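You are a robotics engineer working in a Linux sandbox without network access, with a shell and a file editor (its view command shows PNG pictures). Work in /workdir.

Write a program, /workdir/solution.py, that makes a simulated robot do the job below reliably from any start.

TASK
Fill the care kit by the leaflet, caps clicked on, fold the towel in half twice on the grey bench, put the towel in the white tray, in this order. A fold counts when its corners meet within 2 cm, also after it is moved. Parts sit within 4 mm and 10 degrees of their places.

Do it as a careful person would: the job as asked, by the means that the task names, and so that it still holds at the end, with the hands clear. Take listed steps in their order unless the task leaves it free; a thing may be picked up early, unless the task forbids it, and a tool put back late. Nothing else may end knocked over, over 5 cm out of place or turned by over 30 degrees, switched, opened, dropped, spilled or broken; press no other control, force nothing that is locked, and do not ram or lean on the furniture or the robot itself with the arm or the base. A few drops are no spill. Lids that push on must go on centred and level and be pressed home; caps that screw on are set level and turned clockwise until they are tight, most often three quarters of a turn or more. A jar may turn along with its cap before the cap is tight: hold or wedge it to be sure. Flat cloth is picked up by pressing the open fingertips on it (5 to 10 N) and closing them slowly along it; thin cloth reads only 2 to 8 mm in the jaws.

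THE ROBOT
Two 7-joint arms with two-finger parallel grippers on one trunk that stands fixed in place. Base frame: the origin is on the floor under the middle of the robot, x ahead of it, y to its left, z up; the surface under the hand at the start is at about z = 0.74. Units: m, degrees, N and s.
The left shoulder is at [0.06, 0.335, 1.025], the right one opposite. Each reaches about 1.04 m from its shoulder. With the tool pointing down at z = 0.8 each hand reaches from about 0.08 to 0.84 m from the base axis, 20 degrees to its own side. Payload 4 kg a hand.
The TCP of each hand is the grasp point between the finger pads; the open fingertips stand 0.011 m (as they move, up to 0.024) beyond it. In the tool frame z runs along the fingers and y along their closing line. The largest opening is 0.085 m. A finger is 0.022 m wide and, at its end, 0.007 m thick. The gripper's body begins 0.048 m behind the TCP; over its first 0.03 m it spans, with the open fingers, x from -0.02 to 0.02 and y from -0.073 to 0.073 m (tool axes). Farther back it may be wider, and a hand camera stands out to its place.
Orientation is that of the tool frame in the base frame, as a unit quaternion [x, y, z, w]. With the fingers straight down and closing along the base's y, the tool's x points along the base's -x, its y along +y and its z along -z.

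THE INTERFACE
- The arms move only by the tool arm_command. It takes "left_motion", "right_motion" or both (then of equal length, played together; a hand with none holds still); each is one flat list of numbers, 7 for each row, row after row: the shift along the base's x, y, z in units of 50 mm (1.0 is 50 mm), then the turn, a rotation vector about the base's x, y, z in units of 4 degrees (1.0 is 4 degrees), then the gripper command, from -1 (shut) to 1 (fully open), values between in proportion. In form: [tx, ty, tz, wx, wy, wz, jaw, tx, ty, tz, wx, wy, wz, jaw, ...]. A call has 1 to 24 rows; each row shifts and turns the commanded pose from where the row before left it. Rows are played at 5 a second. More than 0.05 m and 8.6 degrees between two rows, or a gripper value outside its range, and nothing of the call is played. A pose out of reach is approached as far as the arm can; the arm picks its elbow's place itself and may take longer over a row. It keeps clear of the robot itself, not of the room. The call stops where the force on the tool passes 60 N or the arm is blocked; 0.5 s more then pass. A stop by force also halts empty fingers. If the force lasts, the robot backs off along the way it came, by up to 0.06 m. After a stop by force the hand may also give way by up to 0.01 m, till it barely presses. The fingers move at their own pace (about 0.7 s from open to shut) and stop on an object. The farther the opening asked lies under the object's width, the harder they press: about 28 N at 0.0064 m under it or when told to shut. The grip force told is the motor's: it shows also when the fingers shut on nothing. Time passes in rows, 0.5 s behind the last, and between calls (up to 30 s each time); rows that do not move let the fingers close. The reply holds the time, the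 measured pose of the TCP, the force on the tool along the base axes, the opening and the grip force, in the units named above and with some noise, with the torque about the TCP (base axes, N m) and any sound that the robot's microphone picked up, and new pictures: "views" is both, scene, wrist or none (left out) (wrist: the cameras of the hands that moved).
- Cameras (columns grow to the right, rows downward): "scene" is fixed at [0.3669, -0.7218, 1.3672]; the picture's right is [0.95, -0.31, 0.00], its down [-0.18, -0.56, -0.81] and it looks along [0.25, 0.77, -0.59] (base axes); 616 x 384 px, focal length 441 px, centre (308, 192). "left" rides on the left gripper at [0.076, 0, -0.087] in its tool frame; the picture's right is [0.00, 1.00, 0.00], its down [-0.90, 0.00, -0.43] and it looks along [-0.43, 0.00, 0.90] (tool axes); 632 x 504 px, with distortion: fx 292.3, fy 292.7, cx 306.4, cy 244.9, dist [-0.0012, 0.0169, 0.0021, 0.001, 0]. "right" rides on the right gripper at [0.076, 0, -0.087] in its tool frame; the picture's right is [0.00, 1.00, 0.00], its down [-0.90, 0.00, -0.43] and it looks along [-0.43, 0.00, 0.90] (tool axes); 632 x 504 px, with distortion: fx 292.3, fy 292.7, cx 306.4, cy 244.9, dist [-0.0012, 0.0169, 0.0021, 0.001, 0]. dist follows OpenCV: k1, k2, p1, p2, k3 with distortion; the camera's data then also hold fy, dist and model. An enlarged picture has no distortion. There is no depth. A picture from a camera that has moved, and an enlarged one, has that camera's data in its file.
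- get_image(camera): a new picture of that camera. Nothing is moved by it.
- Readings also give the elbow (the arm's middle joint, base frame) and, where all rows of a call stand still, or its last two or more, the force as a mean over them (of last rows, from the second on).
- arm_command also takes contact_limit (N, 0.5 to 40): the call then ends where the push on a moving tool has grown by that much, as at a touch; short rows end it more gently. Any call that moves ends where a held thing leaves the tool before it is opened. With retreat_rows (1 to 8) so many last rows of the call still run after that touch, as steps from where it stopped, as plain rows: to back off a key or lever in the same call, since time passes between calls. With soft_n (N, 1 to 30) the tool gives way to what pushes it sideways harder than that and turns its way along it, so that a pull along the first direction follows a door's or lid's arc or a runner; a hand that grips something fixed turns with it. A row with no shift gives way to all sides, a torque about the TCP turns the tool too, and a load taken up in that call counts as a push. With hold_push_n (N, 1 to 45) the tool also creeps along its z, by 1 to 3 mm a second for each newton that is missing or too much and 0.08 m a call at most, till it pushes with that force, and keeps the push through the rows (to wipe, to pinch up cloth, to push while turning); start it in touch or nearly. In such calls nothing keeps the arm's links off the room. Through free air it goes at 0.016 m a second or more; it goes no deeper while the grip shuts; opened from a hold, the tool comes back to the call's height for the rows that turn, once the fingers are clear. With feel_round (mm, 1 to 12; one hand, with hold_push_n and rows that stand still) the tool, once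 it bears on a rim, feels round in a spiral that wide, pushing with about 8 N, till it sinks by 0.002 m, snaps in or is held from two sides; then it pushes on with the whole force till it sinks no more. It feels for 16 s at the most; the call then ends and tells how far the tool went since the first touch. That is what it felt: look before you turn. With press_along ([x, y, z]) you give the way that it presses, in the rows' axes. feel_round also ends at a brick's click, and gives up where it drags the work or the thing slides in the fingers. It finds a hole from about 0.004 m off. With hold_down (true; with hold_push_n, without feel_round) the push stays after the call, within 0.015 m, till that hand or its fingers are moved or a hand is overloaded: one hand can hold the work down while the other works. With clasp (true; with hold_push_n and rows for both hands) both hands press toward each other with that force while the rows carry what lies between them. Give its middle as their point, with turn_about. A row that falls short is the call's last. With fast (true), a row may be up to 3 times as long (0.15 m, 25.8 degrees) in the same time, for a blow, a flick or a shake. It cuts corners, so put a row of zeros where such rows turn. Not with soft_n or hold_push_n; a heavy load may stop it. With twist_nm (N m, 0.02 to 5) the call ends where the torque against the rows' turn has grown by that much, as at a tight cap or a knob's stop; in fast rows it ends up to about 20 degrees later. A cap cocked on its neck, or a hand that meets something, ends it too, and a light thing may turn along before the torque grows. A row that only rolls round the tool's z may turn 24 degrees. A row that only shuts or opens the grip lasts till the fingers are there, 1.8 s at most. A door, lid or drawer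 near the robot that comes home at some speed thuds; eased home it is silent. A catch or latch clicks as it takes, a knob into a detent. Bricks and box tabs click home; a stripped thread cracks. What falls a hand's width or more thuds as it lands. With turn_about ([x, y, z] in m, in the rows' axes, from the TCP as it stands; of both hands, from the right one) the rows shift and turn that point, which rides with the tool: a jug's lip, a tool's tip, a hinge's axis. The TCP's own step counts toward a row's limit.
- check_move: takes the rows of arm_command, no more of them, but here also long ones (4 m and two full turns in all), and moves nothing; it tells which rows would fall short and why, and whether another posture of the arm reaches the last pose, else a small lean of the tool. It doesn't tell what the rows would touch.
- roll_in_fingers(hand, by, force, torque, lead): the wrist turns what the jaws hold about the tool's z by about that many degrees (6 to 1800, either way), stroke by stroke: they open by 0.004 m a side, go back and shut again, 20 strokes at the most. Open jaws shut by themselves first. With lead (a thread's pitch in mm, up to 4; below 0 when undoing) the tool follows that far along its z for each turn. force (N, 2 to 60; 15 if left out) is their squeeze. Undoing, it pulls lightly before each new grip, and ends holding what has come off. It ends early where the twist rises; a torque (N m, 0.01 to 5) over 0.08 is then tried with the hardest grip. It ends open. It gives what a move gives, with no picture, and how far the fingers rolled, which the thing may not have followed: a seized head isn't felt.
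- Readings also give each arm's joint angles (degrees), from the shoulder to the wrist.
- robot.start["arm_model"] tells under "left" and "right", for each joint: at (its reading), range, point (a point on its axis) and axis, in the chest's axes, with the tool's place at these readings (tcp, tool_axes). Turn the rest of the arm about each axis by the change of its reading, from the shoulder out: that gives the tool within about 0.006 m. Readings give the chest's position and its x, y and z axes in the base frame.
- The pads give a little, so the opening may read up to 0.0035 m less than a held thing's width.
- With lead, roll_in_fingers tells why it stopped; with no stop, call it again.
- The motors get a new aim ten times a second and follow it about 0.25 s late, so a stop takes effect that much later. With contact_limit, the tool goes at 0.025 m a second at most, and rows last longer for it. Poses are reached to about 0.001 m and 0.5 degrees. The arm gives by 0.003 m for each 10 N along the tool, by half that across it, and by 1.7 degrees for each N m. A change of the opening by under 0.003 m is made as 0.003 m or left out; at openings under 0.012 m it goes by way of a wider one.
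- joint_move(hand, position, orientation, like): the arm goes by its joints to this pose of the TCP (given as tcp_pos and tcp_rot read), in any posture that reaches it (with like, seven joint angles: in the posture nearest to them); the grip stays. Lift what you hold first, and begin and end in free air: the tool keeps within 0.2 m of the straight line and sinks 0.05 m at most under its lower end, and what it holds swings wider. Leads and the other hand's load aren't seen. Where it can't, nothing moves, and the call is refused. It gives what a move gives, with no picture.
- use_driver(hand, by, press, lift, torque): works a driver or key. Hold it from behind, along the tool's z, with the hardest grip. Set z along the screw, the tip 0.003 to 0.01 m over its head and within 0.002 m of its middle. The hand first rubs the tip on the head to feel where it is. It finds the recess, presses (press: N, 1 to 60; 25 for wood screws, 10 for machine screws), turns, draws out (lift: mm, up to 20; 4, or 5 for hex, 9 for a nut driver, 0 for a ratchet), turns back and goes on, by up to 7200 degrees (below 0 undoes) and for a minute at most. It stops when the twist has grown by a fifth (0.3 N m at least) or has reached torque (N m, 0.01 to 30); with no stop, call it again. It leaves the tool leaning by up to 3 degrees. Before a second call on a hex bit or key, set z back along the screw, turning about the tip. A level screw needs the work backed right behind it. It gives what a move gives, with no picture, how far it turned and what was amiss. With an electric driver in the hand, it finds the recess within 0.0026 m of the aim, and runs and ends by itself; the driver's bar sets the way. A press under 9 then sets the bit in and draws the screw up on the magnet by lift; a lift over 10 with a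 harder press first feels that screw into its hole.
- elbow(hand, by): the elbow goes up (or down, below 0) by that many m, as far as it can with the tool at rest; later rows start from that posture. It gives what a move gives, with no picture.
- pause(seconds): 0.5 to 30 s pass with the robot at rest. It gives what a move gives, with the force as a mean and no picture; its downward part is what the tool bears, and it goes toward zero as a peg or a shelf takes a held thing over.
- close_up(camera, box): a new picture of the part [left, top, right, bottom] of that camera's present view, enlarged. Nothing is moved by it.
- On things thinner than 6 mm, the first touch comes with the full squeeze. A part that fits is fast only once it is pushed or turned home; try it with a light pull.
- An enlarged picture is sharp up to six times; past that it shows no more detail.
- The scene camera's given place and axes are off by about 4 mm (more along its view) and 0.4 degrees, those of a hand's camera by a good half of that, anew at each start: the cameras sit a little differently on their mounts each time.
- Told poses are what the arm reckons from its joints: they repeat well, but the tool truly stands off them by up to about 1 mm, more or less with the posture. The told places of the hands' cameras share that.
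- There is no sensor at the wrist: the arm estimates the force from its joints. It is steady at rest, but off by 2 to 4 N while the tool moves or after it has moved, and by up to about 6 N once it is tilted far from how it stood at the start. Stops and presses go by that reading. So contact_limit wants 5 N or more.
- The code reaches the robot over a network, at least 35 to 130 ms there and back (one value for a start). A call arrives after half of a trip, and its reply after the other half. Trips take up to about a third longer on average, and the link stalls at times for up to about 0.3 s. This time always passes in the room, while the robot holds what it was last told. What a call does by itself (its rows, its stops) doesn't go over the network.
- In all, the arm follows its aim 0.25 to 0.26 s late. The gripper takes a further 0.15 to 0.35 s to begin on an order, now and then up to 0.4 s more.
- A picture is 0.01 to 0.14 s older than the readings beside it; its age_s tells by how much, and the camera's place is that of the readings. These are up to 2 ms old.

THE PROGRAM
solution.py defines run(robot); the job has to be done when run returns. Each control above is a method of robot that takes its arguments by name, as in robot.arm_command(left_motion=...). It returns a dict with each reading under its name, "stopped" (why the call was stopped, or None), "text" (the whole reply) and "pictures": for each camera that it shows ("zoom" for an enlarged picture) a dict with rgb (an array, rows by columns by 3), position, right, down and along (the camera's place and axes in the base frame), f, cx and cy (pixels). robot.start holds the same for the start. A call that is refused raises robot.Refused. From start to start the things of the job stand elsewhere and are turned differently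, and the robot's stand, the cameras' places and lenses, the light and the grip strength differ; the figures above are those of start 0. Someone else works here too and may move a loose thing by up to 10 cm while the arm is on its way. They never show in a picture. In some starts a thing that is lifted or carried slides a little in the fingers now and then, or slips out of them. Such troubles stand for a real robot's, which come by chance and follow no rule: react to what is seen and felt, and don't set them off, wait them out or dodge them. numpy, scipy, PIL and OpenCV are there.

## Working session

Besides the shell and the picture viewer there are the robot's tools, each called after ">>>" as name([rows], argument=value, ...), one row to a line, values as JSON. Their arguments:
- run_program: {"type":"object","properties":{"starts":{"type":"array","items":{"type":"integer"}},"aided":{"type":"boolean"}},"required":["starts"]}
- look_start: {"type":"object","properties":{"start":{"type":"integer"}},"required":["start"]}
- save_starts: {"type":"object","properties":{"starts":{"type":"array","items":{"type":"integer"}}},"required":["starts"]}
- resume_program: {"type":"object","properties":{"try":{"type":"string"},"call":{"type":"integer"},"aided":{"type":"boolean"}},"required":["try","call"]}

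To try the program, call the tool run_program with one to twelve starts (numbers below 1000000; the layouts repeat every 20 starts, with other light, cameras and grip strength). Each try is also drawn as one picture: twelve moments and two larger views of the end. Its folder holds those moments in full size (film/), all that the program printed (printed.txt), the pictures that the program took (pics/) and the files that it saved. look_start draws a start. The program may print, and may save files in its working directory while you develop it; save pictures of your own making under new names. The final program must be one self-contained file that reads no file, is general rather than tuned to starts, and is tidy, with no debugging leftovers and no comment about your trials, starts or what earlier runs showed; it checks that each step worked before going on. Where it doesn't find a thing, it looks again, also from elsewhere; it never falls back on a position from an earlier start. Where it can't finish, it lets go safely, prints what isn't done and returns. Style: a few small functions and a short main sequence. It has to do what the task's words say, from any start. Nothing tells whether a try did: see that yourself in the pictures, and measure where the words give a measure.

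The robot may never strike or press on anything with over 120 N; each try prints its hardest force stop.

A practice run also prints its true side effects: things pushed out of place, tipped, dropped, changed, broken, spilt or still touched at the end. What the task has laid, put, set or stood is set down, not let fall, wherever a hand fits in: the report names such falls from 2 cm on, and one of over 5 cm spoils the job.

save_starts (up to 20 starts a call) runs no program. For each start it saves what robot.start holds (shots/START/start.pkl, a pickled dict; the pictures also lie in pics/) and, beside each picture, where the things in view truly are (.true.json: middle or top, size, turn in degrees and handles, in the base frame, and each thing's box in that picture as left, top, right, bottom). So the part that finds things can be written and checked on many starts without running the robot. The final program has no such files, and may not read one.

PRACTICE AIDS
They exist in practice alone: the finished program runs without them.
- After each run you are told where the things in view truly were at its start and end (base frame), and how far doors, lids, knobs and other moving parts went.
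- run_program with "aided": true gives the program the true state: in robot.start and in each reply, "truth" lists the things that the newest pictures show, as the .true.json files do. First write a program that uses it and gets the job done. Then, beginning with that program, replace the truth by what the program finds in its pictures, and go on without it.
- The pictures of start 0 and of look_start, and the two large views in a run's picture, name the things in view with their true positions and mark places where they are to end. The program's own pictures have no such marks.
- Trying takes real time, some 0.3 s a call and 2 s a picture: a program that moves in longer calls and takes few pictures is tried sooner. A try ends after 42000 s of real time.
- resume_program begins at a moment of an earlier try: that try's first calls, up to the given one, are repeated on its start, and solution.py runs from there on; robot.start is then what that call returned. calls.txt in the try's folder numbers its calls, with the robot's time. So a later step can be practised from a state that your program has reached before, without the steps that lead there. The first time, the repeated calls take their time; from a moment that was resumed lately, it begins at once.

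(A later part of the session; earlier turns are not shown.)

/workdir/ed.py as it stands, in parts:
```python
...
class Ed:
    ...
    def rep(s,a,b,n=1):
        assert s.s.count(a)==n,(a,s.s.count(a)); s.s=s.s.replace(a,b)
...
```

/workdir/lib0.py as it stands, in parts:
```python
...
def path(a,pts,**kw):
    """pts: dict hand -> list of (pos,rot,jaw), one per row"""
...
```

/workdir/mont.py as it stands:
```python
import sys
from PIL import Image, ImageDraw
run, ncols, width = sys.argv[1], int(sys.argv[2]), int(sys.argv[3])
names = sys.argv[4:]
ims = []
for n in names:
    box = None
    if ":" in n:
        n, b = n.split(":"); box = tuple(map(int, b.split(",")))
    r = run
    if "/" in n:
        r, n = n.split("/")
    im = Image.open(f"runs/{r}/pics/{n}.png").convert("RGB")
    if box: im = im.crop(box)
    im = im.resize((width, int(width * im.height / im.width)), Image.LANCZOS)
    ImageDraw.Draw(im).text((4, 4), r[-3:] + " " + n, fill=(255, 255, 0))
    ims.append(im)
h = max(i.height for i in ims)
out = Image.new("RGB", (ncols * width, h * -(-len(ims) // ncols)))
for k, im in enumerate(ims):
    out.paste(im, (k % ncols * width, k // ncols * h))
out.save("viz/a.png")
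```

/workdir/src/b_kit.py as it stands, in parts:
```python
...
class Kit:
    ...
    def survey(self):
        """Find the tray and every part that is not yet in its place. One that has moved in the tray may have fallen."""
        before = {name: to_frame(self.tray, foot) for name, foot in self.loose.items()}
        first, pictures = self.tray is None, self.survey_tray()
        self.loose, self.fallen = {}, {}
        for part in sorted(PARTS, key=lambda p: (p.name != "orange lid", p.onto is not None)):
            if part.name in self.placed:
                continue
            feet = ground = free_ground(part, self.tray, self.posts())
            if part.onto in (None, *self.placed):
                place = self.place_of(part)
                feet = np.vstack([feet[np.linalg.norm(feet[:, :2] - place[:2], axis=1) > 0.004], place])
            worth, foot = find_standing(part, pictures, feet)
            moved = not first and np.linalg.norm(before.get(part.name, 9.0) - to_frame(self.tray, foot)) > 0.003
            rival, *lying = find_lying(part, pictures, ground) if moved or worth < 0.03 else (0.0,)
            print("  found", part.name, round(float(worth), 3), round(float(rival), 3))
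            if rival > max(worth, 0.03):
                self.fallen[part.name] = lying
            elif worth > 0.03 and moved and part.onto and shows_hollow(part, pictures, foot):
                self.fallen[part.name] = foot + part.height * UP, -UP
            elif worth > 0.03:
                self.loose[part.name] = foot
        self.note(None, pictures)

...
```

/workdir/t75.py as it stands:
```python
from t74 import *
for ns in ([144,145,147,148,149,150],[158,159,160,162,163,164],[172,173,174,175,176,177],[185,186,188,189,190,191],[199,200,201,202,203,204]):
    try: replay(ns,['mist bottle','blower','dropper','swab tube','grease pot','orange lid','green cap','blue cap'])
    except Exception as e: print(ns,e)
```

```bash
cd /workdir && cat src/d_fold.py src/e_main.py
```

```text
class Pinches:
    """Both hands upright on a line of the towel. The line's angle is the bearing from the right hand to the left."""
    length, widest = TOWEL_SIDE - BITE, 0.4

    def __init__(self, centre, angle, span, end_centre):
        self.span, self.turn, self.room = span, {}, 0.155
        for hand in HANDS:
            ends = [(a, easy_yaw(hand, self.point(hand, c, a))) for c, a in ((centre, angle), (end_centre, 90))]
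            twist = {turn: max(abs(a + turn - easy) for a, easy in ends) for turn in range(-360, 541, 180)}
            outward = [turn for turn in twist if (turn % 360 == 180) == (hand == "left") and twist[turn] < 140]
            turn = min(outward or twist, key=twist.get)
            self.turn[hand] = min([turn + skew for skew in (0, 15, -15, 30, -30, 45, -45)], key=lambda t: max(
                18, np.linalg.norm(level_pose(hand, self.point(hand, centre, angle), 0.0, angle + t, BITE)[4:6])))
            self.room = self.room if outward else 0.22

    def point(self, hand, centre, angle):
        return centre + SIDE[hand] * self.span / 2 * heading(angle)

    def poses(self, centre, angle, up, opening=0.0, tilt=(0.0, 0.0)):
        """The hands lean apart as they need room."""
        apart = np.clip((self.room - self.span) * 160, 0, 18)
        return {h: level_pose(h, self.point(h, centre, angle), up, angle + turn, opening,
                              tilt - SIDE[h] * apart * heading(angle + turn) * np.sign(heading(turn)[0]))
                for h, turn in self.turn.items()}

    def hanging(self, x, y, up):
        return self.poses(np.array([x, y - 0.4 * max(0.26 - self.span, 0.0)]), 90, up, tilt=X * np.clip((x - 0.26) * 200, -20, 0))


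class Faces:
    """Both hands on the corners of an edge, which they hold from the sides by its faces."""
    length, widest = TOWEL_SIDE - AHEAD, TOWEL_SIDE - 2 * DEPTH + 0.016

    def __init__(self, span):
        self.span = min(span, TOWEL_SIDE - 2 * DEPTH - 0.012)

    def poses(self, centre, angle, up, turned):
        """The hands roll, so that the towel leaves them ahead (turned 0), downward (1) or backward (2)."""
        tilt = TILT + np.interp(turned, [0.0, 1.0, 1.5], [0, 10, -5])
        return {h: easy_face_pose(h, centre + SIDE[h] * self.span / 2 * heading(angle), up, angle - 90, tilt, 80 * turned, 8 * turned)
                for h in HANDS}

    def hanging(self, x, y, up):
        return self.poses(np.array([x, y]), 90, up, 1.0)

    def flat(self, centre):
        return self.poses(centre + 0.118 * X, 90, 0.018, 1.4)


def drawn_back(p, way, rise, upright):
    """The leant hand with its fingertips drawn back level and raised, and leant less by upright degrees."""
    new = np.r_[p[:4], p[4:6] - upright * unit(p[4:6]), p[6]]
    return changed(new, fingertip(p) + at_height(-way * unit(p[4:6]), rise) - fingertip(new))


def laying_way(centre, angle, swerve, tilts):
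    """Poses of the right hand, which holds the folded towel by its corners, from over the tray's empty part till it lies there.
    The towel is drawn out along its diagonal, far enough to leave no pleat, and swerves to pass clear of the parts in the foam."""
    end, draw = from_frame(np.r_[centre, angle], [-0.058, -0.047]), 0.182 * heading(angle + 45 + swerve)
    return [easy_face_pose("right", end + along * draw, 0.018 + 0.146 * rise, angle + 45 * turned, np.interp(turned, [0, 1], tilts), 90 * turned)
            for along, rise, turned in LAY]


class Towel:
    """Spreads, folds and stows the towel. The corners that the heap is pinched by stay creased; creased points to their side."""

    def __init__(self, arms):
        self.arms = arms
        self.front = self.left = self.spot = None
        self.creased = np.zeros(2)
        self.flat = self.missed = self.snagged = False

    # ------------------------------------------------------------ looking

    def view(self, target, distance, yaw, lean=9.0, off_axis=16.5, outward=None, **others):
        """The left hand's picture of a place on the bench."""
        p = within_reach("left", view_pose(at_height(target, BENCH_Z), distance, yaw, lean, off_axis), outward)
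        self.arms.move({"left": p, **others}, step=0.05, rest=1, views="wrist")
        return self.arms.seen("left")

    def survey_bench(self):
        """Measure the bench's front and left edges, and the left camera's mounting."""
        for target, yaw in (((0.42, 0.28), 270), ((0.35, 0.25), 180), ((0.45, 0.1), 270), ((0.45, 0.45), 270)):
            pictures = [self.view(target, 0.52, yaw)]
            guess = find_bench(pictures[0])
            if guess is None:
                continue
            pictures += [self.view(guess[:2] + place, 0.26, yaw, 0, 20, X)
                         for place, yaw in (((0.14, -0.05), 270), ((0.07, -0.1), 180), ((0.14, -0.06), 90))]
            corner, mount, share = fit_edges(bench_edges, [dict(p, rgb=p["rgb"][..., 2:].repeat(3, axis=2)) for p in pictures],
                                             guess, np.zeros(6), 0.012)
            print("bench", corner.round(4).tolist(), (mount * 1000).round(1), round(share, 2))
            if share > 0.6:
                self.arms.mount["left"] = mount
                self.front, self.left = from_frame(corner, [0.0, -0.15])[0], from_frame(corner, [0.12, 0.0])[1]
                self.spot = np.array([np.clip(0.36, self.front + 0.035, self.front + 0.085) + TOWEL_SIDE / 2, self.left - 0.17])
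                return
        raise Failed("the bench's edges were not found")

    def park(self, y):
        """The right hand's waiting pose. A twisted arm is brought there at once, from far enough back to swing clear of the leaflet."""
        arms, p = self.arms, pose([0.48, y, BENCH_Z + 0.28], 205)
        if arms.twisted("right"):
            here = arms.pose["right"]
            back = changed(here, [min(0.4 - here[0], 0.0), -0.04, 0.0], z=max(here[2], BENCH_Z + 0.23), opening=OPEN)
            arms.go("right", within_reach("right", back), step=0.05)
            arms.untwist("right", p)
        return p

    def on_bench(self, places):
        return (places[..., 0] > self.front + 0.003) & (places[..., 1] < self.left - 0.003)

    def shape(self, picture, centre, half):
        """Outline and area of the towel round a place. Beyond the bench's edges, the floor is of a warm colour too."""
        plan = Plan(centre, half, 0.001, BENCH_Z + 0.003)
        return outline(plan, plan.draw(picture, warmth(picture)) > np.where(self.on_bench(plan.points), 0.45, 0.85))

    def shape_below(self, place, distance=0.24):
        """The towel's outline and area round a place, seen from straight above."""
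        yaw = 90 if self.arms.pose["left"][3] < 150 else 270
        points, area = self.shape(self.view(place, distance, yaw, 0, 20, X), place, 0.17)
        self.note("find")
        if area < 0.002:
            raise Spoilt("the towel is not where it should be")
        return points, area

    def look(self, centre, room=0.0):
        """Outline and area of the towel, seen from above."""
        yaw = min((180, 270), key=lambda y: abs(y - self.arms.pose["left"][3]))
        picture = self.view(centre, 0.45, yaw, right=self.park(min(centre[1] - 0.38, -0.25) - room))
        self.arms.untwist("right")
        return self.shape(picture, centre, 0.35)

    def locate(self):
        """The towel's outline and area from right above it. It is looked for where it is laid out, then round about."""
        for place in self.spot + [(0.0, -0.02), (0.0, -0.25), (0.2, 0.0), (-0.15, 0.0)]:
            points, area = self.look(place)
            if area > 0.004:
                middle = points.mean(axis=0)
                return self.look(middle) if np.linalg.norm(middle - place) > 0.08 else (points, area)
        raise Failed("the towel was not found on the bench")

    def find(self, corner, reach, layered=False):
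        """The corner as it is seen from straight above."""
        points = self.shape_below(corner.point(0.02, 0.02))[0]
        tip = tip_near(points, corner.place, heading(corner.angle - SIDE[corner.hand] * 45), reach)
        if tip is None:
            raise Spoilt("a corner is not where it should be")
        place = outer_corner(points, Corner(corner.hand, tip.place, corner.angle)) if layered else tip.place
        return Corner(corner.hand, place, wrap(bearing(tip.inward) + SIDE[corner.hand] * 45))

    # ------------------------------------------------------------ handling cloth

    def sweep(self, poses, opening, sides):
        """Work the fingers slowly to an opening while one fingertip of each hand keeps its place."""
        paths, steps = {}, int(max(abs(opening - p[6]) for p in poses.values()) / 0.007) + 1
        for h, p in poses.items():
            gaps = p[6] + np.clip(np.arange(-1, steps + 2) / steps, 0, 1) * (opening - p[6])
            sway = 0.0006 * rotation(p).apply([1.0, 0.0, 0.0])
            paths[h] = [changed(opened(p, gaps[k], sides[h]), sway * (k % 2), opening=gaps[k + 1]) for k in range(steps + 2)]
        if self.arms.play(paths):
            self.arms.move({h: path[-1] for h, path in paths.items()}, rest=2)

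    def press(self, poses, force):
        """Set the fingertips down. Returns the poses in which they press with that force."""
        arms = self.arms
        arms.move({h: changed(p, 0.025 * UP) for h, p in poses.items()}, step=0.025, rest=2)
        free = {h: arms.force(h)[2] for h in poses}
        poses = {h: changed(p, -(0.001 + 0.0003 * force) * UP) for h, p in poses.items()}
        arms.move({h: changed(p, 0.012 * UP) for h, p in poses.items()}, poses, step=0.02, rest=2)
        return {h: changed(p, np.clip((arms.force(h)[2] - free[h] - force) * 0.0003, -0.003, 0.006) * UP) for h, p in poses.items()}

    def glide(self, *goals, speed=0.02, rest=0, **options):
        """Move through the goals with a gentle start and stop, so that the towel does not swing."""
        hands = list(goals[0])
        nodes = np.array([[self.arms.pose[h] for h in hands]] + [[goal[h] for h in hands] for goal in goals])
        spans = np.abs(np.diff(nodes, axis=0))
        cost = np.maximum(np.linalg.norm(spans[..., :3], axis=-1) / speed,
                          (spans[..., 3] + np.linalg.norm(spans[..., 4:6], axis=-1)) / 8).max(axis=1)
        run = np.r_[0, np.cumsum(cost + 1e-6)]
        pace = np.r_[np.convolve(np.ones(int(np.ceil(run[-1]))), np.ones(4) / 4), np.zeros(rest)]
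        reached = np.cumsum(pace) / pace.sum() * run[-1]
        return self.arms.play({h: [np.array([np.interp(r, run, column) for column in nodes[:, k].T]) for r in reached]
                               for k, h in enumerate(hands)}, **options)

    def gripping(self, hand):
        return self.arms.pose[hand][6] == 0.0 and self.arms.width(hand) > THICKNESS[1][0]

    def feels(self, hand, layers):
        """Whether what the fingers hold is as thick as so many layers."""
        return THICKNESS[layers][0] < self.arms.width(hand) < THICKNESS[layers][1]

    def carry(self, *goals, **options):
        """Glide with the towel in every hand that moves."""
        why = self.glide(*goals, **options)
        if why or not all(map(self.gripping, goals[0])):
            raise Spoilt(why or "the towel is not in the fingers")

    def let_go(self, hands, opening):
        """Open the fingers, draw them back and go up."""
        arms = self.arms
        arms.move({h: changed(arms.pose[h], opening=opening) for h in hands}, rest=1)
        back = {h: within_reach(h, changed(arms.pose[h], -0.05 * rotation(arms.pose[h]).apply(UP))) for h in hands}
        arms.move(back, {h: within_reach(h, changed(p, 0.05 * UP)) for h, p in back.items()}, step=0.025)

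    def withdraw(self, uppers, way=0.035, rise=0.003, upright=0.0):
        """Lift the upper fingers, which are on these sides, and draw the lower ones out from under the towel."""
        arms = self.arms
        self.sweep({h: arms.pose[h] for h in uppers}, 0.018, {h: -side for h, side in uppers.items()})
        back = {h: within_reach(h, drawn_back(arms.pose[h], way, rise, upright)) for h in uppers}
        arms.move(back, step=0.012)
        arms.move({h: within_reach(h, changed(p, 0.08 * UP)) for h, p in back.items()}, rest=1)
        self.note("off")

    def put_down(self):
        """Let go of the towel, in the middle of the free part of the bench if the hands hold it up, and go up."""
        arms = self.arms
        shut = [h for h in HANDS if arms.pose[h][6] == 0.0]
        ends = [fingertip(arms.pose[h]) for h in shut if self.gripping(h)]
        if any(end[2] > BENCH_Z + 0.04 for end in ends):
            middle = np.mean(ends, axis=0)
            shift = at_height(self.spot - middle[:2], 0.0)
            self.glide(*[{h: within_reach(h, changed(arms.pose[h], step)) for h in shut} for step in (
                0.04 * UP, shift - 0.06 * np.r_[X, 0.0] + 0.04 * UP, shift + np.r_[0.06 * X, BENCH_Z + 0.05 - middle[2]])], speed=0.03)
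        if shut:
            self.let_go(shut, 0.05)

    def push(self, stops, force):
        """Set the left hand's open fingertips on the towel and take it through the stops, each a dict of poses by hand."""
        arms, start = self.arms, stops[0]["left"]
        arms.go("left", changed(start, 0.1 * UP), step=0.05)
        arms.untwist("left")
        sunk = self.press({"left": start}, force)["left"][:3] - start[:3]
        self.glide(*[dict(stop, left=changed(stop["left"], sunk)) for stop in stops], speed=0.015)
        arms.go("left", changed(stops[-1]["left"], 0.02 * UP), changed(stops[-1]["left"], 0.08 * UP), step=0.03)
        self.note("slid")

    def at_edge(self, x, out, up, opening, tilt=FLAT):
        """The left hand, held nearly flat, with the end of its lower pad so far out from the bench's left edge."""
        return face_pose("left", np.array([x, self.left + out]), up, 0.0, opening, tilt)

    def take_left(self, place, grip):
        """Wedge the left hand's lower finger under what droops over the left edge beside a corner's place, and shut.
        If what it gets is too thick or too thin, it lets go again. Returns whether it holds."""
        arms, x = self.arms, place[0] + grip.ahead
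        clear, wedge = [[self.at_edge(x, out, up, 0.078, tilt) for out, up, tilt in way]
                        for way in (CLEAR_OF_EDGE, WEDGE if place[1] > self.left + 0.022 else SHORT_WEDGE)]
        arms.go("left", *clear, step=0.04)
        arms.go("left", *wedge, step=0.012, rest=1)
        self.note("under")
        self.sweep({"left": arms.pose["left"]}, 0.0, {"left": -1.0})
        arms.go("left", arms.pose["left"], rest=1)
        self.note("gripped")
        if self.feels("left", grip.layers):
            return True
        self.sweep({"left": arms.pose["left"]}, 0.03, {"left": -1.0})
        arms.go("left", changed(arms.pose["left"], 0.02 * np.r_[Y, 0.0]), *clear[::-1], step=0.025)
        return False

    def pulled_corner(self, end, square):
        """Where a corner lies after it was pulled to a place beyond the left edge, and whether it can be gripped there.
< truncated lines 264-390 >
...tip(arms.pose["left"]) - fingertip(arms.pose["right"])) - 0.005
        print("span", round(hold.span, 3))
        self.carry(hold.hanging(self.front + 0.06, y, top))
        end = hold.flat(self.spot) if flat else hold.hanging(self.spot[0] - TOWEL_SIDE / 2 + hold.length - 0.015, y, 0.055)
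        self.carry(*[hold.hanging(self.front + x, y, up) for x, up in ((-0.035, top - 0.02), (-0.035, top - 0.11), (0.12, 0.09))], end, rest=1)
        self.note("drawn")

    def lay_out(self, grip, hold):
        """Pinch the towel up by two tips, comb it and let go. The inner fingers keep their place as they shut."""
        arms = self.arms
        above, near = self.approach(hold, *grip.line()[:2])
        arms.move(above, step=0.05)
        for hand in HANDS:
            arms.untwist(hand)
        arms.move(near, step=0.05, rest=2, views="wrist")
        grip.ends = {h: t.quality > 0.1 and tip_near(self.shape(arms.seen(h), t.place, 0.16)[0], t.place, t.inward, 0.015) or t
                     for h, t in grip.ends.items()}
        centre, angle, hold.span, inward = grip.line()
        poses = self.press(hold.poses(centre, angle, PLY / 2, BITE, inward * np.degrees(PLY / BITE)), PRESS)
        self.note("pressed")
        self.sweep(poses, 0.0, {h: np.round(rotation(p).apply([0.0, 1.0, 0.0])[:2] @ inward * 0.7) for h, p in poses.items()})
        self.note("shut")
        hold.span -= 0.008
        self.carry(hold.poses(centre + inward * BITE / 2, angle, 0.04), speed=0.02)
        self.carry(*self.raised(hold, centre, angle), speed=0.04)
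        self.creased = np.array([-inward, heading(angle)]) @ self.creased if self.creased.any() else X
        self.flat = self.snagged = False
        self.comb(hold)
        self.glide(hold.hanging(arms.pose["left"][0] + 0.02, self.spot[1], 0.005), rest=1)
        self.let_go(HANDS, 0.06)

    def spread(self):
        """Lay the towel out till its near corners are clean, and anew if the left hand got no grip on it. Returns them."""
        best, stalled, combed = 0.0, 0, False
        for _ in range(7):
            points, area = self.locate()
            self.note(f"look area {area:.4f}")
            best, stalled = max(best, area), 0 if area > best + 0.003 or area > 0.078 else stalled + 1
            found = [t for t in tips(points) if self.on_bench(t.place)]
            print([((t.place * 1000).round().tolist(), round(t.angle), round(float(t.quality), 2)) for t in found if t.angle < 125])
            corners = near_corners(points, area)
            if corners and not self.snagged:
                return corners
            try:
                self.lay_out(*self.choose_grip(ranked(points, found, combed, self.creased), stalled // 2 % 2))
                combed = True
            except Spoilt as trouble:
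                print("SPOILT", trouble)
                self.put_down()
                combed = False
        raise Failed("the towel could not be spread out")

    # ------------------------------------------------------------ folding

    def take_edge(self, left, right):
        """Take the near corners by their faces, the right one first, and lift the towel.
        If the left hand gets no grip, the right one draws the towel back from the edge."""
        arms, grip = self.arms, CREASED if self.creased @ (X - Y) < -0.5 else CLEAN
        self.take_right(self.find(right, 0.03))
        self.note("right off")
        back = changed(arms.pose["right"], -0.01 * UP)
        try:
            next(place for place in self.pulls(self.find(left, 0.1), grip) if self.take_left(place, grip))
        except Spoilt:
            self.carry({"right": back}, rest=1)
            self.withdraw({"right": -1.0})
            raise
        self.note("left off")
        ends = [fingertip(arms.pose[h])[:2] for h in HANDS]
        hold = Faces(np.linalg.norm(ends[0] - ends[1]))
        centre, angle, top = np.mean(ends, axis=0), bearing(ends[0] - ends[1]), np.array([self.front + 0.08, self.spot[1]])
        self.carry({h: changed(arms.pose[h], 0.015 * UP) for h in HANDS}, hold.poses(centre, angle, 0.04, 0.0))
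        self.note("held")
        self.carry(*[hold.poses(centre + share * (top - centre), angle + share * (90 - angle), up, turned)
                     for share, up, turned in ((0.3, 0.16, 0.8), (1.0, hold.length + 0.047, 1.0))], speed=0.04)
        return hold

    def draw_out(self):
        """Bring the towel to lie flat with its far edge in the hands. Each pass swaps the near and the far edge;
        creased corners must be in the hands in the last one, so that they end up inside."""
        for _ in range(6):
            hold = self.take_edge(*self.spread())
            last = self.flat and self.creased[0] < 0.4
            self.creased, self.flat = self.creased * [-1, 1], True
            self.comb(hold, flat=not last)
            if last:
                return hold
            self.withdraw(SIDE)
        raise Spoilt("the towel does not stay flat")

    def first_fold(self, hold):
        """Lay the far edge, which the hands hold, onto the near one. If its corners are not clean, it is laid back.
        The hands stop short by what the corners creep on when they are let go."""
        arms, radius = self.arms, TOWEL_SIDE / 2 - AHEAD
        near = {h: fingertip(arms.pose[h])[:2] + (0.045 - hold.length) * X + SIDE[h] * 0.02 * Y for h in HANDS}
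        uneven = (hold.span + 0.005 + 2 * DEPTH - TOWEL_SIDE) / 2

        def arc(turn):
            left, right = [near[h] + turn / 180 * creep * X for h, creep in zip(HANDS, CREEP)]
            along, ahead = unit(left - right), AHEAD + radius * (1 + heading(turn)[0])
            return hold.poses((left + right) / 2 - ahead * across(along) + (uneven + CREEP_ASIDE) * along, bearing(along),
                              0.011 + 0.7 * radius * heading(turn)[1], np.interp(turn, [8, 45, 75, 170], [1.5, 1.0, 1.0, 0.0]))

        for turns, reach in (((45, 60, 75, 90, 105), 0.09), ((120, 140), 0.04)):
            self.carry(*map(arc, turns), rest=1, views="wrist")
            self.note("arc")
            seen = {h: outermost(self.shape(arms.seen(h), near[h], 0.16)[0], Corner(h, near[h], 0.0), reach) for h in HANDS}
            near = {h: place for h, (place, _) in seen.items()}
            self.note("near", seen)
        if max(gap for _, gap in seen.values()) > 0.013 or not 0.272 < np.linalg.norm(near["left"] - near["right"]) < 0.31 \
                or abs(uneven) > 0.008:
            self.carry(*map(arc, (120, 90, 60, 45)), hold.flat(self.spot), speed=0.03, rest=1)
            self.withdraw(SIDE)
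            raise Spoilt("the corners are not clean")
        self.carry(arc(155), arc(168), arc(180), speed=0.012, rest=1)
        self.note("landed")
        self.withdraw(SIDE)

    def second_fold(self):
        """Pull the left end over the bench's edge, grip it and peel it over onto the right end. Returns the corners there.
        It goes beyond them by what it creeps back later."""
        points, area = self.look(self.spot - 0.075 * X, 0.3)
        self.note("FOLD1")
        if not neat(points, area, TOWEL_SIDE):
            raise Spoilt("the first fold is askew")
        corners = quad(points)
        angle = bearing(corners[0] - corners[1]) - 90
        left = Corner("left", self.find(Corner("left", corners[0], angle), 0.03).place, angle)
        for end in self.pulls(left, STRIP):
            near = self.find(Corner("right", end - 0.285 * Y, 0.0), 0.05, layered=True).place
            self.note("stack", near)
            if self.take_left(end, STRIP):
                break
        self.note("left off")
        start, corners = fingertip(self.arms.pose["left"])[:2], Corner("right", near, bearing(end - near) - 90)
        goal = corners.point(start[0] - end[0] - 0.002, end[1] - start[1] - 0.009)
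        way = [{"left": face_pose("left", start + share * (goal - start), up, share * corners.angle, 0.0, tilt)} for share, up, tilt in PEEL]
        self.carry(*way[:-4])
        self.carry(*way[-4:], speed=0.015, rest=1)
        self.note("over")
        self.withdraw({"left": -1.0})
        return corners

    # ------------------------------------------------------------ stowing

    def check_folded(self, corners):
        """Look whether the towel is a neat square. Returns its corners as they are seen."""
        points, area = self.shape_below(corners.point(0.075, 0.075), 0.3)
        self.note("FOLD2")
        tip = tip_near(points, corners.place, heading(corners.angle + 45), 0.04)
        if not neat(points, area, TOWEL_SIDE / 2) or tip is None:
            raise Spoilt("the second fold is askew")
        return Corner("right", tip.place, (cv2.minAreaRect((points * 1000).astype(np.float32))[2] + 45) % 90 - 45)

    def pat(self, corners):
        """Press the folded towel's corners together with the shut fingertips."""
        self.push([{"left": level_pose("left", corners.point(0.018, 0.014), 4 * PLY, self.arms.pose["left"][3])}], 6.0)

    def pick_folded(self, corners):
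        """Turn the folded towel's open side out over the left edge, and take it with the left hand. Returns the corners' place."""
        return next(place for place in self.pulls(Corner("left", corners.place, corners.angle + 90), SQUARE) if self.take_left(place, SQUARE))

    def hand_over(self, place):
        """Lift the folded towel, whose corners lie at a place beside the left hand's fingers, and pass them to the right hand.
        Till that has them, the gripped edge is kept level, or the layers would part; then the corners are turned up.
        The right fingers slide up to the corners nearly shut, which straightens them."""
        arms = self.arms
        self.note("left off")
        start, top = fingertip(arms.pose["left"])[:2], np.array([max(0.4, self.front + 0.12), self.left - 0.22])
        self.carry(*[{"left": face_pose("left", start + share * (top - start), up, 0.0, 0.0, tilt, roll)} for share, up, tilt, roll in LIFT],
                   speed=0.025, rest=2)

        def both(turn, further):
            left, right = [face_pose(h, top, LIFT[-1][1] + turn / 900, 0.0, 0.0, tilt, 90) for h, tilt in zip(HANDS, (LIFT[-1][2] + turn, 88 - turn))]
            tips = fingertip(left) + rotation(left).apply([place[0] - start[0], 0.0, start[1] - place[1]])
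            return {"left": left, "right": changed(right, tips + rotation(right).apply([STACK_GRIP[0] + further, 0.0, STACK_GRIP[1]]) - fingertip(right))}

        for further in (0.0, 0.008):
            grip = both(0, further)["right"]
            before, below = [changed(grip, rotation(grip).apply([0.028, 0.0, z]), opening=0.07) for z in (-0.07, 0.0)]
            arms.go("right", before, step=0.05)
            self.note("offered")
            arms.go("right", below, step=0.02, rest=1)
            arms.go("right", changed(below, opening=0.016), rest=1)
            arms.go("right", changed(grip, opening=0.016), step=0.01, rest=1)
            self.note("combed")
            arms.go("right", grip, rest=1)
            self.note("right off")
            if self.feels("right", 4):
                self.carry(*[both(turn, further) for turn in (11, 22, 33, 43)])
                self.note("both")
                self.let_go(["left"], 0.03)
                arms.go("left", changed(arms.pose["left"], 0.12 * np.r_[Y, 0.0]))
                self.note("passed")
                return
            self.let_go(["right"], 0.07)
        raise Spoilt("the right hand did not get all layers")

    def choose_way(self, tray):
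        """The easiest way into the tray's empty part. The right hand keeps off the foam's side, and if it can off the leaflet's;
        leant too far, it would touch the rim."""
        centre = from_frame(tray, POCKET)
        easy, ways = easy_yaw("right", centre), []
        for side, tilts in itertools.product(SWERVE, LAY_TILTS):
            angle = easy - 157 + wrap(tray[2] + side - easy + 157)
            way = laying_way(centre, angle, SWERVE[side], tilts)
            strain = max(abs(stretch("right", p) - 0.48) for p in way) + max(abs(p[3] - easy) for p in way) / 1500
            lean = max(np.linalg.norm(p[4:6]) for p in way)
            ways.append((strain + 0.15 * max(heading(angle)[1], 0.0) + 0.03 * max(lean - 50, 0.0) - sum(tilts) / 200, way))
        for _, way in sorted(ways, key=lambda option: option[0]):
            if self.arms.reaches(*[{"right": p} for p in (*way, drawn_back(way[-1], *OUT_OF_TRAY))]):
                print("way", round(way[-1][3] - 180), np.round([np.linalg.norm(p[4:6]) for p in way]).tolist())
                return [{"right": p} for p in way]
        raise Spoilt("the tray is out of reach")

    def lay_in(self, tray):
        """Lay the towel that hangs in the right hand into the tray."""
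        way = self.choose_way(tray)
        self.carry(way[0], speed=0.03, rest=2)
        self.note("overtray")
        self.carry(*way[1:], speed=0.018, rest=1)
        self.note("laid")
        self.withdraw({"right": -1.0}, *OUT_OF_TRAY)

    def check_stowed(self, tray):
        """Look whether the towel lies in the tray's empty part as a neat square."""
        arms, centre = self.arms, from_frame(tray, POCKET)
        arms.go("right", within_reach("right", changed(arms.pose["right"], z=BENCH_Z + 0.17)))
        view = view_pose(at_height(centre, BENCH_Z), 0.3, arms.pose["right"][3], 0, 20)
        arms.go("right", within_reach("right", view), rest=1, views="wrist")
        points, area = self.shape(arms.seen("right"), centre, 0.14)
        self.note("END")
        if not neat(points, area, TOWEL_SIDE / 2) or np.abs(to_frame(tray, points) - POCKET).max() > 0.112:
            raise Failed("the towel does not lie neatly in the tray")


# ---------------------------------------------------------------- the job

def fold_and_stow(towel, kit, undone):
    """Fold the towel twice and lay it in the tray. What goes wrong is put down and begun anew."""
    towel.survey_bench()
    for _ in range(4):
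        undone[:] = STEPS[1:]
        try:
            towel.first_fold(towel.draw_out())
            corners = towel.check_folded(towel.second_fold())
            towel.pat(corners)
            undone.pop(0)
            tray = kit.locate_tray()
            towel.hand_over(towel.pick_folded(corners))
            towel.lay_in(tray)
            towel.check_stowed(tray)
            return undone.clear()
        except Spoilt as trouble:
            print("Beginning anew:", trouble)
            towel.put_down()
    raise Failed("the towel went wrong again and again")


def run(robot):
    arms = Arms(robot)
    kit, towel, undone = Kit(arms), Towel(arms), list(STEPS)
    try:
        kit.fill()
        undone.pop(0)
        fold_and_stow(towel, kit, undone)
    except (Failed, robot.Refused) as why:
        print(f"Not done: {', '.join(undone)} ({why}).")
        (kit if STEPS[0] in undone else towel).put_down()
```

```bash
cd /workdir && python3 - <<'EOF'
from ed import Ed
with Ed('src/b_kit.py') as e:
    e.rep("place[:2], axis=1) > 0.004], place])","place[:2], axis=1) > part.width / 2], place])")
with Ed('t74.py') as e:
    e.rep("axis=1) > 0.004], place])","axis=1) > part.width/2], place])")
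EOF
./build.sh; (python3 t74.py; python3 t75.py) | grep -A1 '^score' | grep -v '^--' | cut -c1-110; sed -n 262,392p src/d_fold.py
```

```text
score at place 0.37804602350039385 best 0.37804602350039385 [ 0.5092 -0.2694  0.746 ]
(np.float64(0.09568316982005512), array([ 0.50803686, -0.26939832,  0.746     ]))
score at place 0.39452143815118346 best 0.39452143815118346 [ 0.5092 -0.2692  0.746 ]
(np.float64(0.10350879875655351), array([ 0.50806098, -0.26928904,  0.746     ]))
score at place 0.3924690633702618 best 0.3924690633702618 [ 0.5091 -0.2692  0.746 ]
(np.float64(0.07127932551502734), array([ 0.507107  , -0.26908355,  0.746     ]))
score at place 0.37879191002144713 best 0.37879191002144713 [ 0.5095 -0.269   0.746 ]
(np.float64(0.08760692484440713), array([ 0.50844035, -0.26952923,  0.746     ]))
score at place 0.4042601503340397 best 0.4042601503340397 [ 0.5094 -0.2692  0.746 ]
(np.float64(0.10753974305406051), array([ 0.5082639 , -0.26935622,  0.746     ]))
score at place 0.4171768616944509 best 0.4171768616944509 [ 0.5095 -0.2692  0.746 ]
(np.float64(0.07854752712998096), array([ 0.50784688, -0.26942482,  0.746     ]))
score at place 0.37261415523162267 best 0.37261415523162267 [ 0.5092 -0.269   0.746 ]
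(np.float64(0.08718952370784565), array([ 0.50765434, -0.26948484,  0.746     ]))
    def pulled_corner(self, end, square):
        """Where a corner lies after it was pulled to a place beyond the left edge, and whether it can be gripped there.
        What droops is out of sight. The folded towel is measured by its inner side, for it slides off if it is pulled too far."""
        ahead, aim = end.place
        points = self.shape_below(end.point(0.02, 0.075 if square else 0.035), 0.3 if square else 0.24)[0]
        x = points[np.abs(points[:, 1] - self.left + 0.012) < 0.012, 0].min(initial=9.0) - (aim - self.left + 0.024) * heading(end.angle)[1]
        x = min(x, max(ahead, x - 0.012))
        beside = points[np.abs(points[:, 0] - x - 0.035) < 0.035, 1]
        y = beside.min(initial=9.0) + TOWEL_SIDE / 2 + 0.007 if square else beside.max(initial=-9.0)
        print("   edge", round(x - ahead, 3), "overhang", round(y - self.left, 3), round(beside.max(initial=-9.0) - self.left, 3))
        if abs(y - self.left) > 0.08 or abs(x - ahead) > 0.05:
            raise Spoilt("the towel's corner did not come along")
        if square and -0.01 < y - aim < 0.008:
            return np.array([x, (y + aim) / 2 - 0.002]), True
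        if not square and self.left + 0.003 < y < aim + 0.013:
            return np.array([x, aim]), True
        return np.array([x, y + 0.004]), False

    def pulls(self, corner, grip):
        """Pull a corner out over the bench's left edge and yield its place, for each try at a grip.
        A right hand that holds the towel follows, with more slack each time."""
        farthest = SHOULDER["left"][0] + np.sqrt(0.634 ** 2 - (self.left + 0.05) ** 2) - grip.ahead
        ahead = min(max(corner.place[0], 0.31, self.front + 0.05), farthest)
        for out, apart in zip(grip.overhangs, (0.262, 0.238, 0.22)):
            end = Corner("left", np.array([ahead, self.left + out]), grip.angle)
            stops = [{"left": pad_pose(c, grip.layers)} for c in (corner, end)]
            if self.gripping("right"):
                stops[0]["right"], stops[1]["right"] = self.arms.pose["right"], easy_face_pose("right", end.point(AHEAD, apart), 0.022, 0.0)
            self.push(stops, 6.0)
            place, ready = self.pulled_corner(end, grip is SQUARE)
            if ready:
                yield place
            corner = Corner("left", place, grip.angle)
        self.snagged = True
        raise Spoilt("the left hand did not get the towel's edge")

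    def hanging_tip(self, views, place):
        """The corner that hangs free near a place, as the right hand sees it from these views, or None."""
        arms, pictures, pixels = self.arms, [], []
        for view in views:
            arms.go("right", view, step=0.025, rest=2, views="wrist")
            self.note("flank")
            wide = arms.seen("right")
            pictures.append(arms.close_up("right", wide, place, 0.07))
            mask = warmth(pictures[-1], bench_colour(wide)) > np.where(self.on_bench(sight_ends(pictures[-1])), 0.61, 0.85)
            pixels.append(lowest_point(pictures[-1], mask, place, 0.062))
        if any(pixel is None for pixel in pixels):
            return None
        tip, miss = triangulate(pictures, pixels, place)
        print("   flank", ((tip - place) * 1000).round().tolist(), round(miss * 1000, 1))
        self.note("tip", tip)
        return tip if miss < 0.004 and np.linalg.norm(tip - place) < 0.055 and tip[2] > BENCH_Z + 0.01 else None

    def take_right(self, corner):
        """The left hand pinches the right side edge up, and the right hand shuts on the corner that then hangs free.
        Its far finger keeps short of the cloth beyond the pinch. If that fails, the edge is set down again;
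        the next try leaves a flap of another length."""
        arms, yaw = self.arms, 270 + corner.angle
        flap = FLAPS["missed" if self.missed else "creased" if self.creased @ (X + Y) < -0.5 else "clean"]
        pinch = touch_pose(corner.point(flap + BITE / 2, 0.028), PLY, yaw, (0.0, 0.0), BITE)
        lifted = touch_pose(corner.point(flap - 0.005, 0.028), 0.06 + flap / 2, yaw, -35 * heading(corner.angle + 90), 0.0)

        def round_tip(tip, *shifts):
            def poses(back):
                p = face_pose("right", tip, 0.0, corner.angle, 0.0, 55, np.interp(tip[2] - lifted[2], [-0.04, -0.015], [-65, -10]), back)
                return [changed(p, tip + rotation(p).apply(np.add([AHEAD, 0.0, DEPTH], shift)) - fingertip(p), opening=0.07) for shift in shifts]
            return eased("right", poses)

        low = at_height(corner.point(flap - 0.04, -0.017), BENCH_Z + 0.035)
        wait, = round_tip(low, (0.03, 0.0, -0.13))
        arms.move({"left": changed(pinch, 0.08 * UP), "right": wait}, step=0.05)
        self.sweep(self.press({"left": pinch}, PRESS), 0.0, {"left": -1.0})
        pinched = arms.pose["left"]
        self.carry({"left": lifted})
        for aside in (0.0, 0.016, -0.016):
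            tip = self.hanging_tip(round_tip(low, *[(-0.015, aside + y, -0.09) for y in (0.027, -0.027)]), low + [-0.005, -0.003, 0.033])
            if tip is None:
                continue
            narrower = np.clip((tip - fingertip(lifted)) @ rotation(wait).apply([0.0, 1.0, 0.0]) + 0.005, 0.0, 0.02)
            before, grip = [changed(p, opening=p[6] - narrower) for p in round_tip(tip, *[(0.0, -narrower / 2, z) for z in (-0.05, 0.0)])]
            arms.go("right", before, grip, step=0.015, rest=1, contact_limit=15)
            arms.go("right", changed(grip, opening=0.0), rest=1)
            self.note("rightgrip")
            if self.feels("right", 1):
                self.missed = False
                self.let_go(["left"], 0.04)
                return self.carry({"right": easy_face_pose("right", corner.point(AHEAD - 0.01, DEPTH + 0.01), 0.022, corner.angle)})
            arms.go("right", grip, before, step=0.025)
        self.missed = not self.missed
        arms.go("right", wait, step=0.025)
        self.carry({"left": changed(pinched, 0.012 * UP)})
        raise Spoilt("the right hand did not get the corner")

    # ------------------------------------------------------------ spreading

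    def raised(self, hold, centre, angle):
        """The way up from two pinches to where the towel hangs free."""
        top = np.array([self.front + 0.08, self.spot[1]])
        return [hold.poses(centre + share * (top - centre), angle + share * (90 - angle), up)
                for share, up in ((0.3, 0.16), (0.65, 0.26))] + [hold.hanging(*top, hold.length + 0.047)]

    def approach(self, hold, centre, angle):
        """The way to just above two pinches."""
        poses = hold.poses(centre, angle, 0.1, BITE)
        return {h: within_reach(h, changed(p, at_height(0.03 * SIDE[h] * heading(angle), 0.08))) for h, p in poses.items()}, poses

    def choose_grip(self, options, skip):
        """The best pair of tips that the hands can take and lay out, after skipping so many."""
        usable = []
        for _, grip in options[:12]:
            centre, angle, span, _ = grip.line()
            hold = Pinches(centre, angle, span, self.spot)
            ok = self.arms.reaches(*self.approach(hold, centre, angle), hold.poses(centre, angle, 0.0, BITE), *self.raised(hold, centre, angle))
            print("option", (centre * 1000).round().tolist(), round(angle), round(span, 3), hold.turn, ok)
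            usable += [(grip, hold)] * ok
            if len(usable) > skip:
                break
        if not usable:
            raise Failed("the towel shows no edge that the hands can take")
        return usable[-1]

    def comb(self, hold, flat=False):
        """Pull the hanging towel taut between the hands, and draw it onto the bench over the front edge, if flat then all of it."""
        arms, y, top = self.arms, self.spot[1], hold.length + 0.047
        self.note("lifted")
        before = hold.span - np.linalg.norm(fingertip(arms.pose["left"]) - fingertip(arms.pose["right"]))
        hold.span = min(hold.span + 0.12, hold.widest)
        arms.move(hold.hanging(self.front + 0.08, y, top), step=0.005, contact_limit=5)
        hold.span = before + np.linalg.norm(fingertip(arms.pose["left"]) - fingertip(arms.pose["right"])) - 0.005
        print("span", round(hold.span, 3))
        self.carry(hold.hanging(self.front + 0.06, y, top))
```

View /workdir/runs/086_start514/film.png

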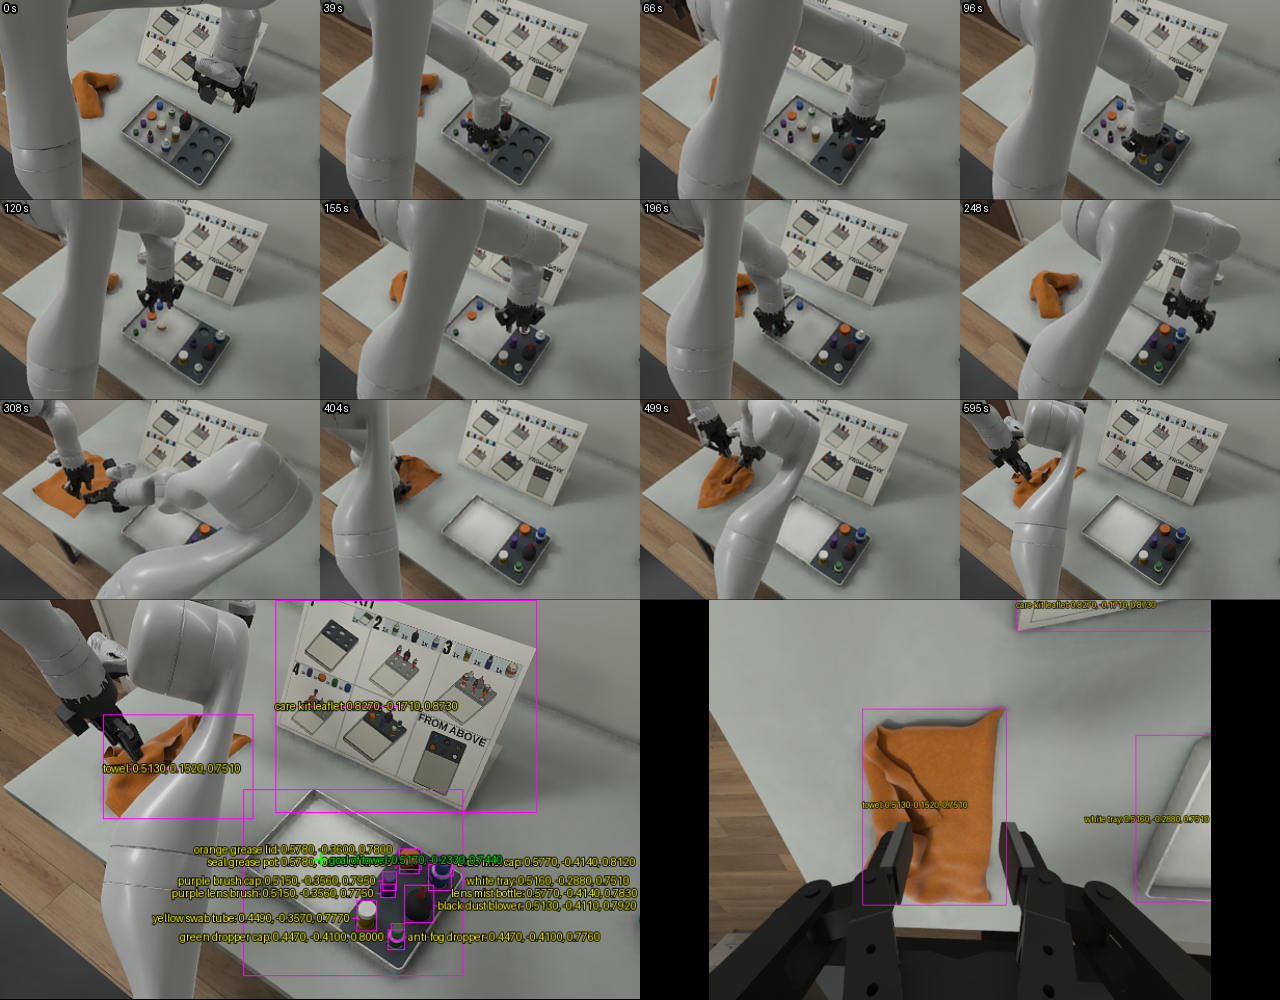

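```bash
cd /workdir && ls runs/086_start514/pics | grep -v json | awk -F_ '$1>=115' | tr '\n' ' '; cat > t76.py <<'EOF'
"""t76.py RUN first last ncols: montage of left-camera pictures taken from high up"""
import sys,glob,json,subprocess,os
run,first,last,nc,w=sys.argv[1],int(sys.argv[2]),int(sys.argv[3]),sys.argv[4],sys.argv[5]
names=[]
for f in sorted(glob.glob(f'runs/{run}/pics/*_left.json')):
    n=os.path.basename(f)[:-5]; d=json.load(open(f))
    if first<=int(n[:3])<=last and d['position'][2]>0.95: names.append(n+':60,0,572,330')
print(len(names)); subprocess.run(['python3','mont.py',run,nc,w,*names])
EOF
python3 t76.py 086_start514 120 999 5 320
```

```text
115_right.png 117_right.png 120_right.png 126_right.png 127_right.png 129_right.png 132_right.png 137_right.png 143_right.png 144_left.png 146_left.png 147_left.png 148_left.png 149_left.png 150_left.png 150_right.png 152_left.png 152_right.png 155_left.png 155_right.png 170_left.png 170_right.png 171_left.png 178_right.png 179_zoom.png 180_right.png 181_zoom.png 188_left.png 194_left.png 202_left.png 202_right.png 206_left.png 206_right.png 220_left.png 220_right.png 223_left.png 223_right.png 238_left.png 238_right.png 243_left.png 243_right.png 257_left.png 257_right.png 258_left.png 258_right.png 263_left.png 263_right.png 277_left.png 277_right.png 280_left.png 280_right.png 294_left.png 294_right.png 297_left.png 297_right.png 311_left.png 311_right.png 315_left.png 315_right.png 21
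```

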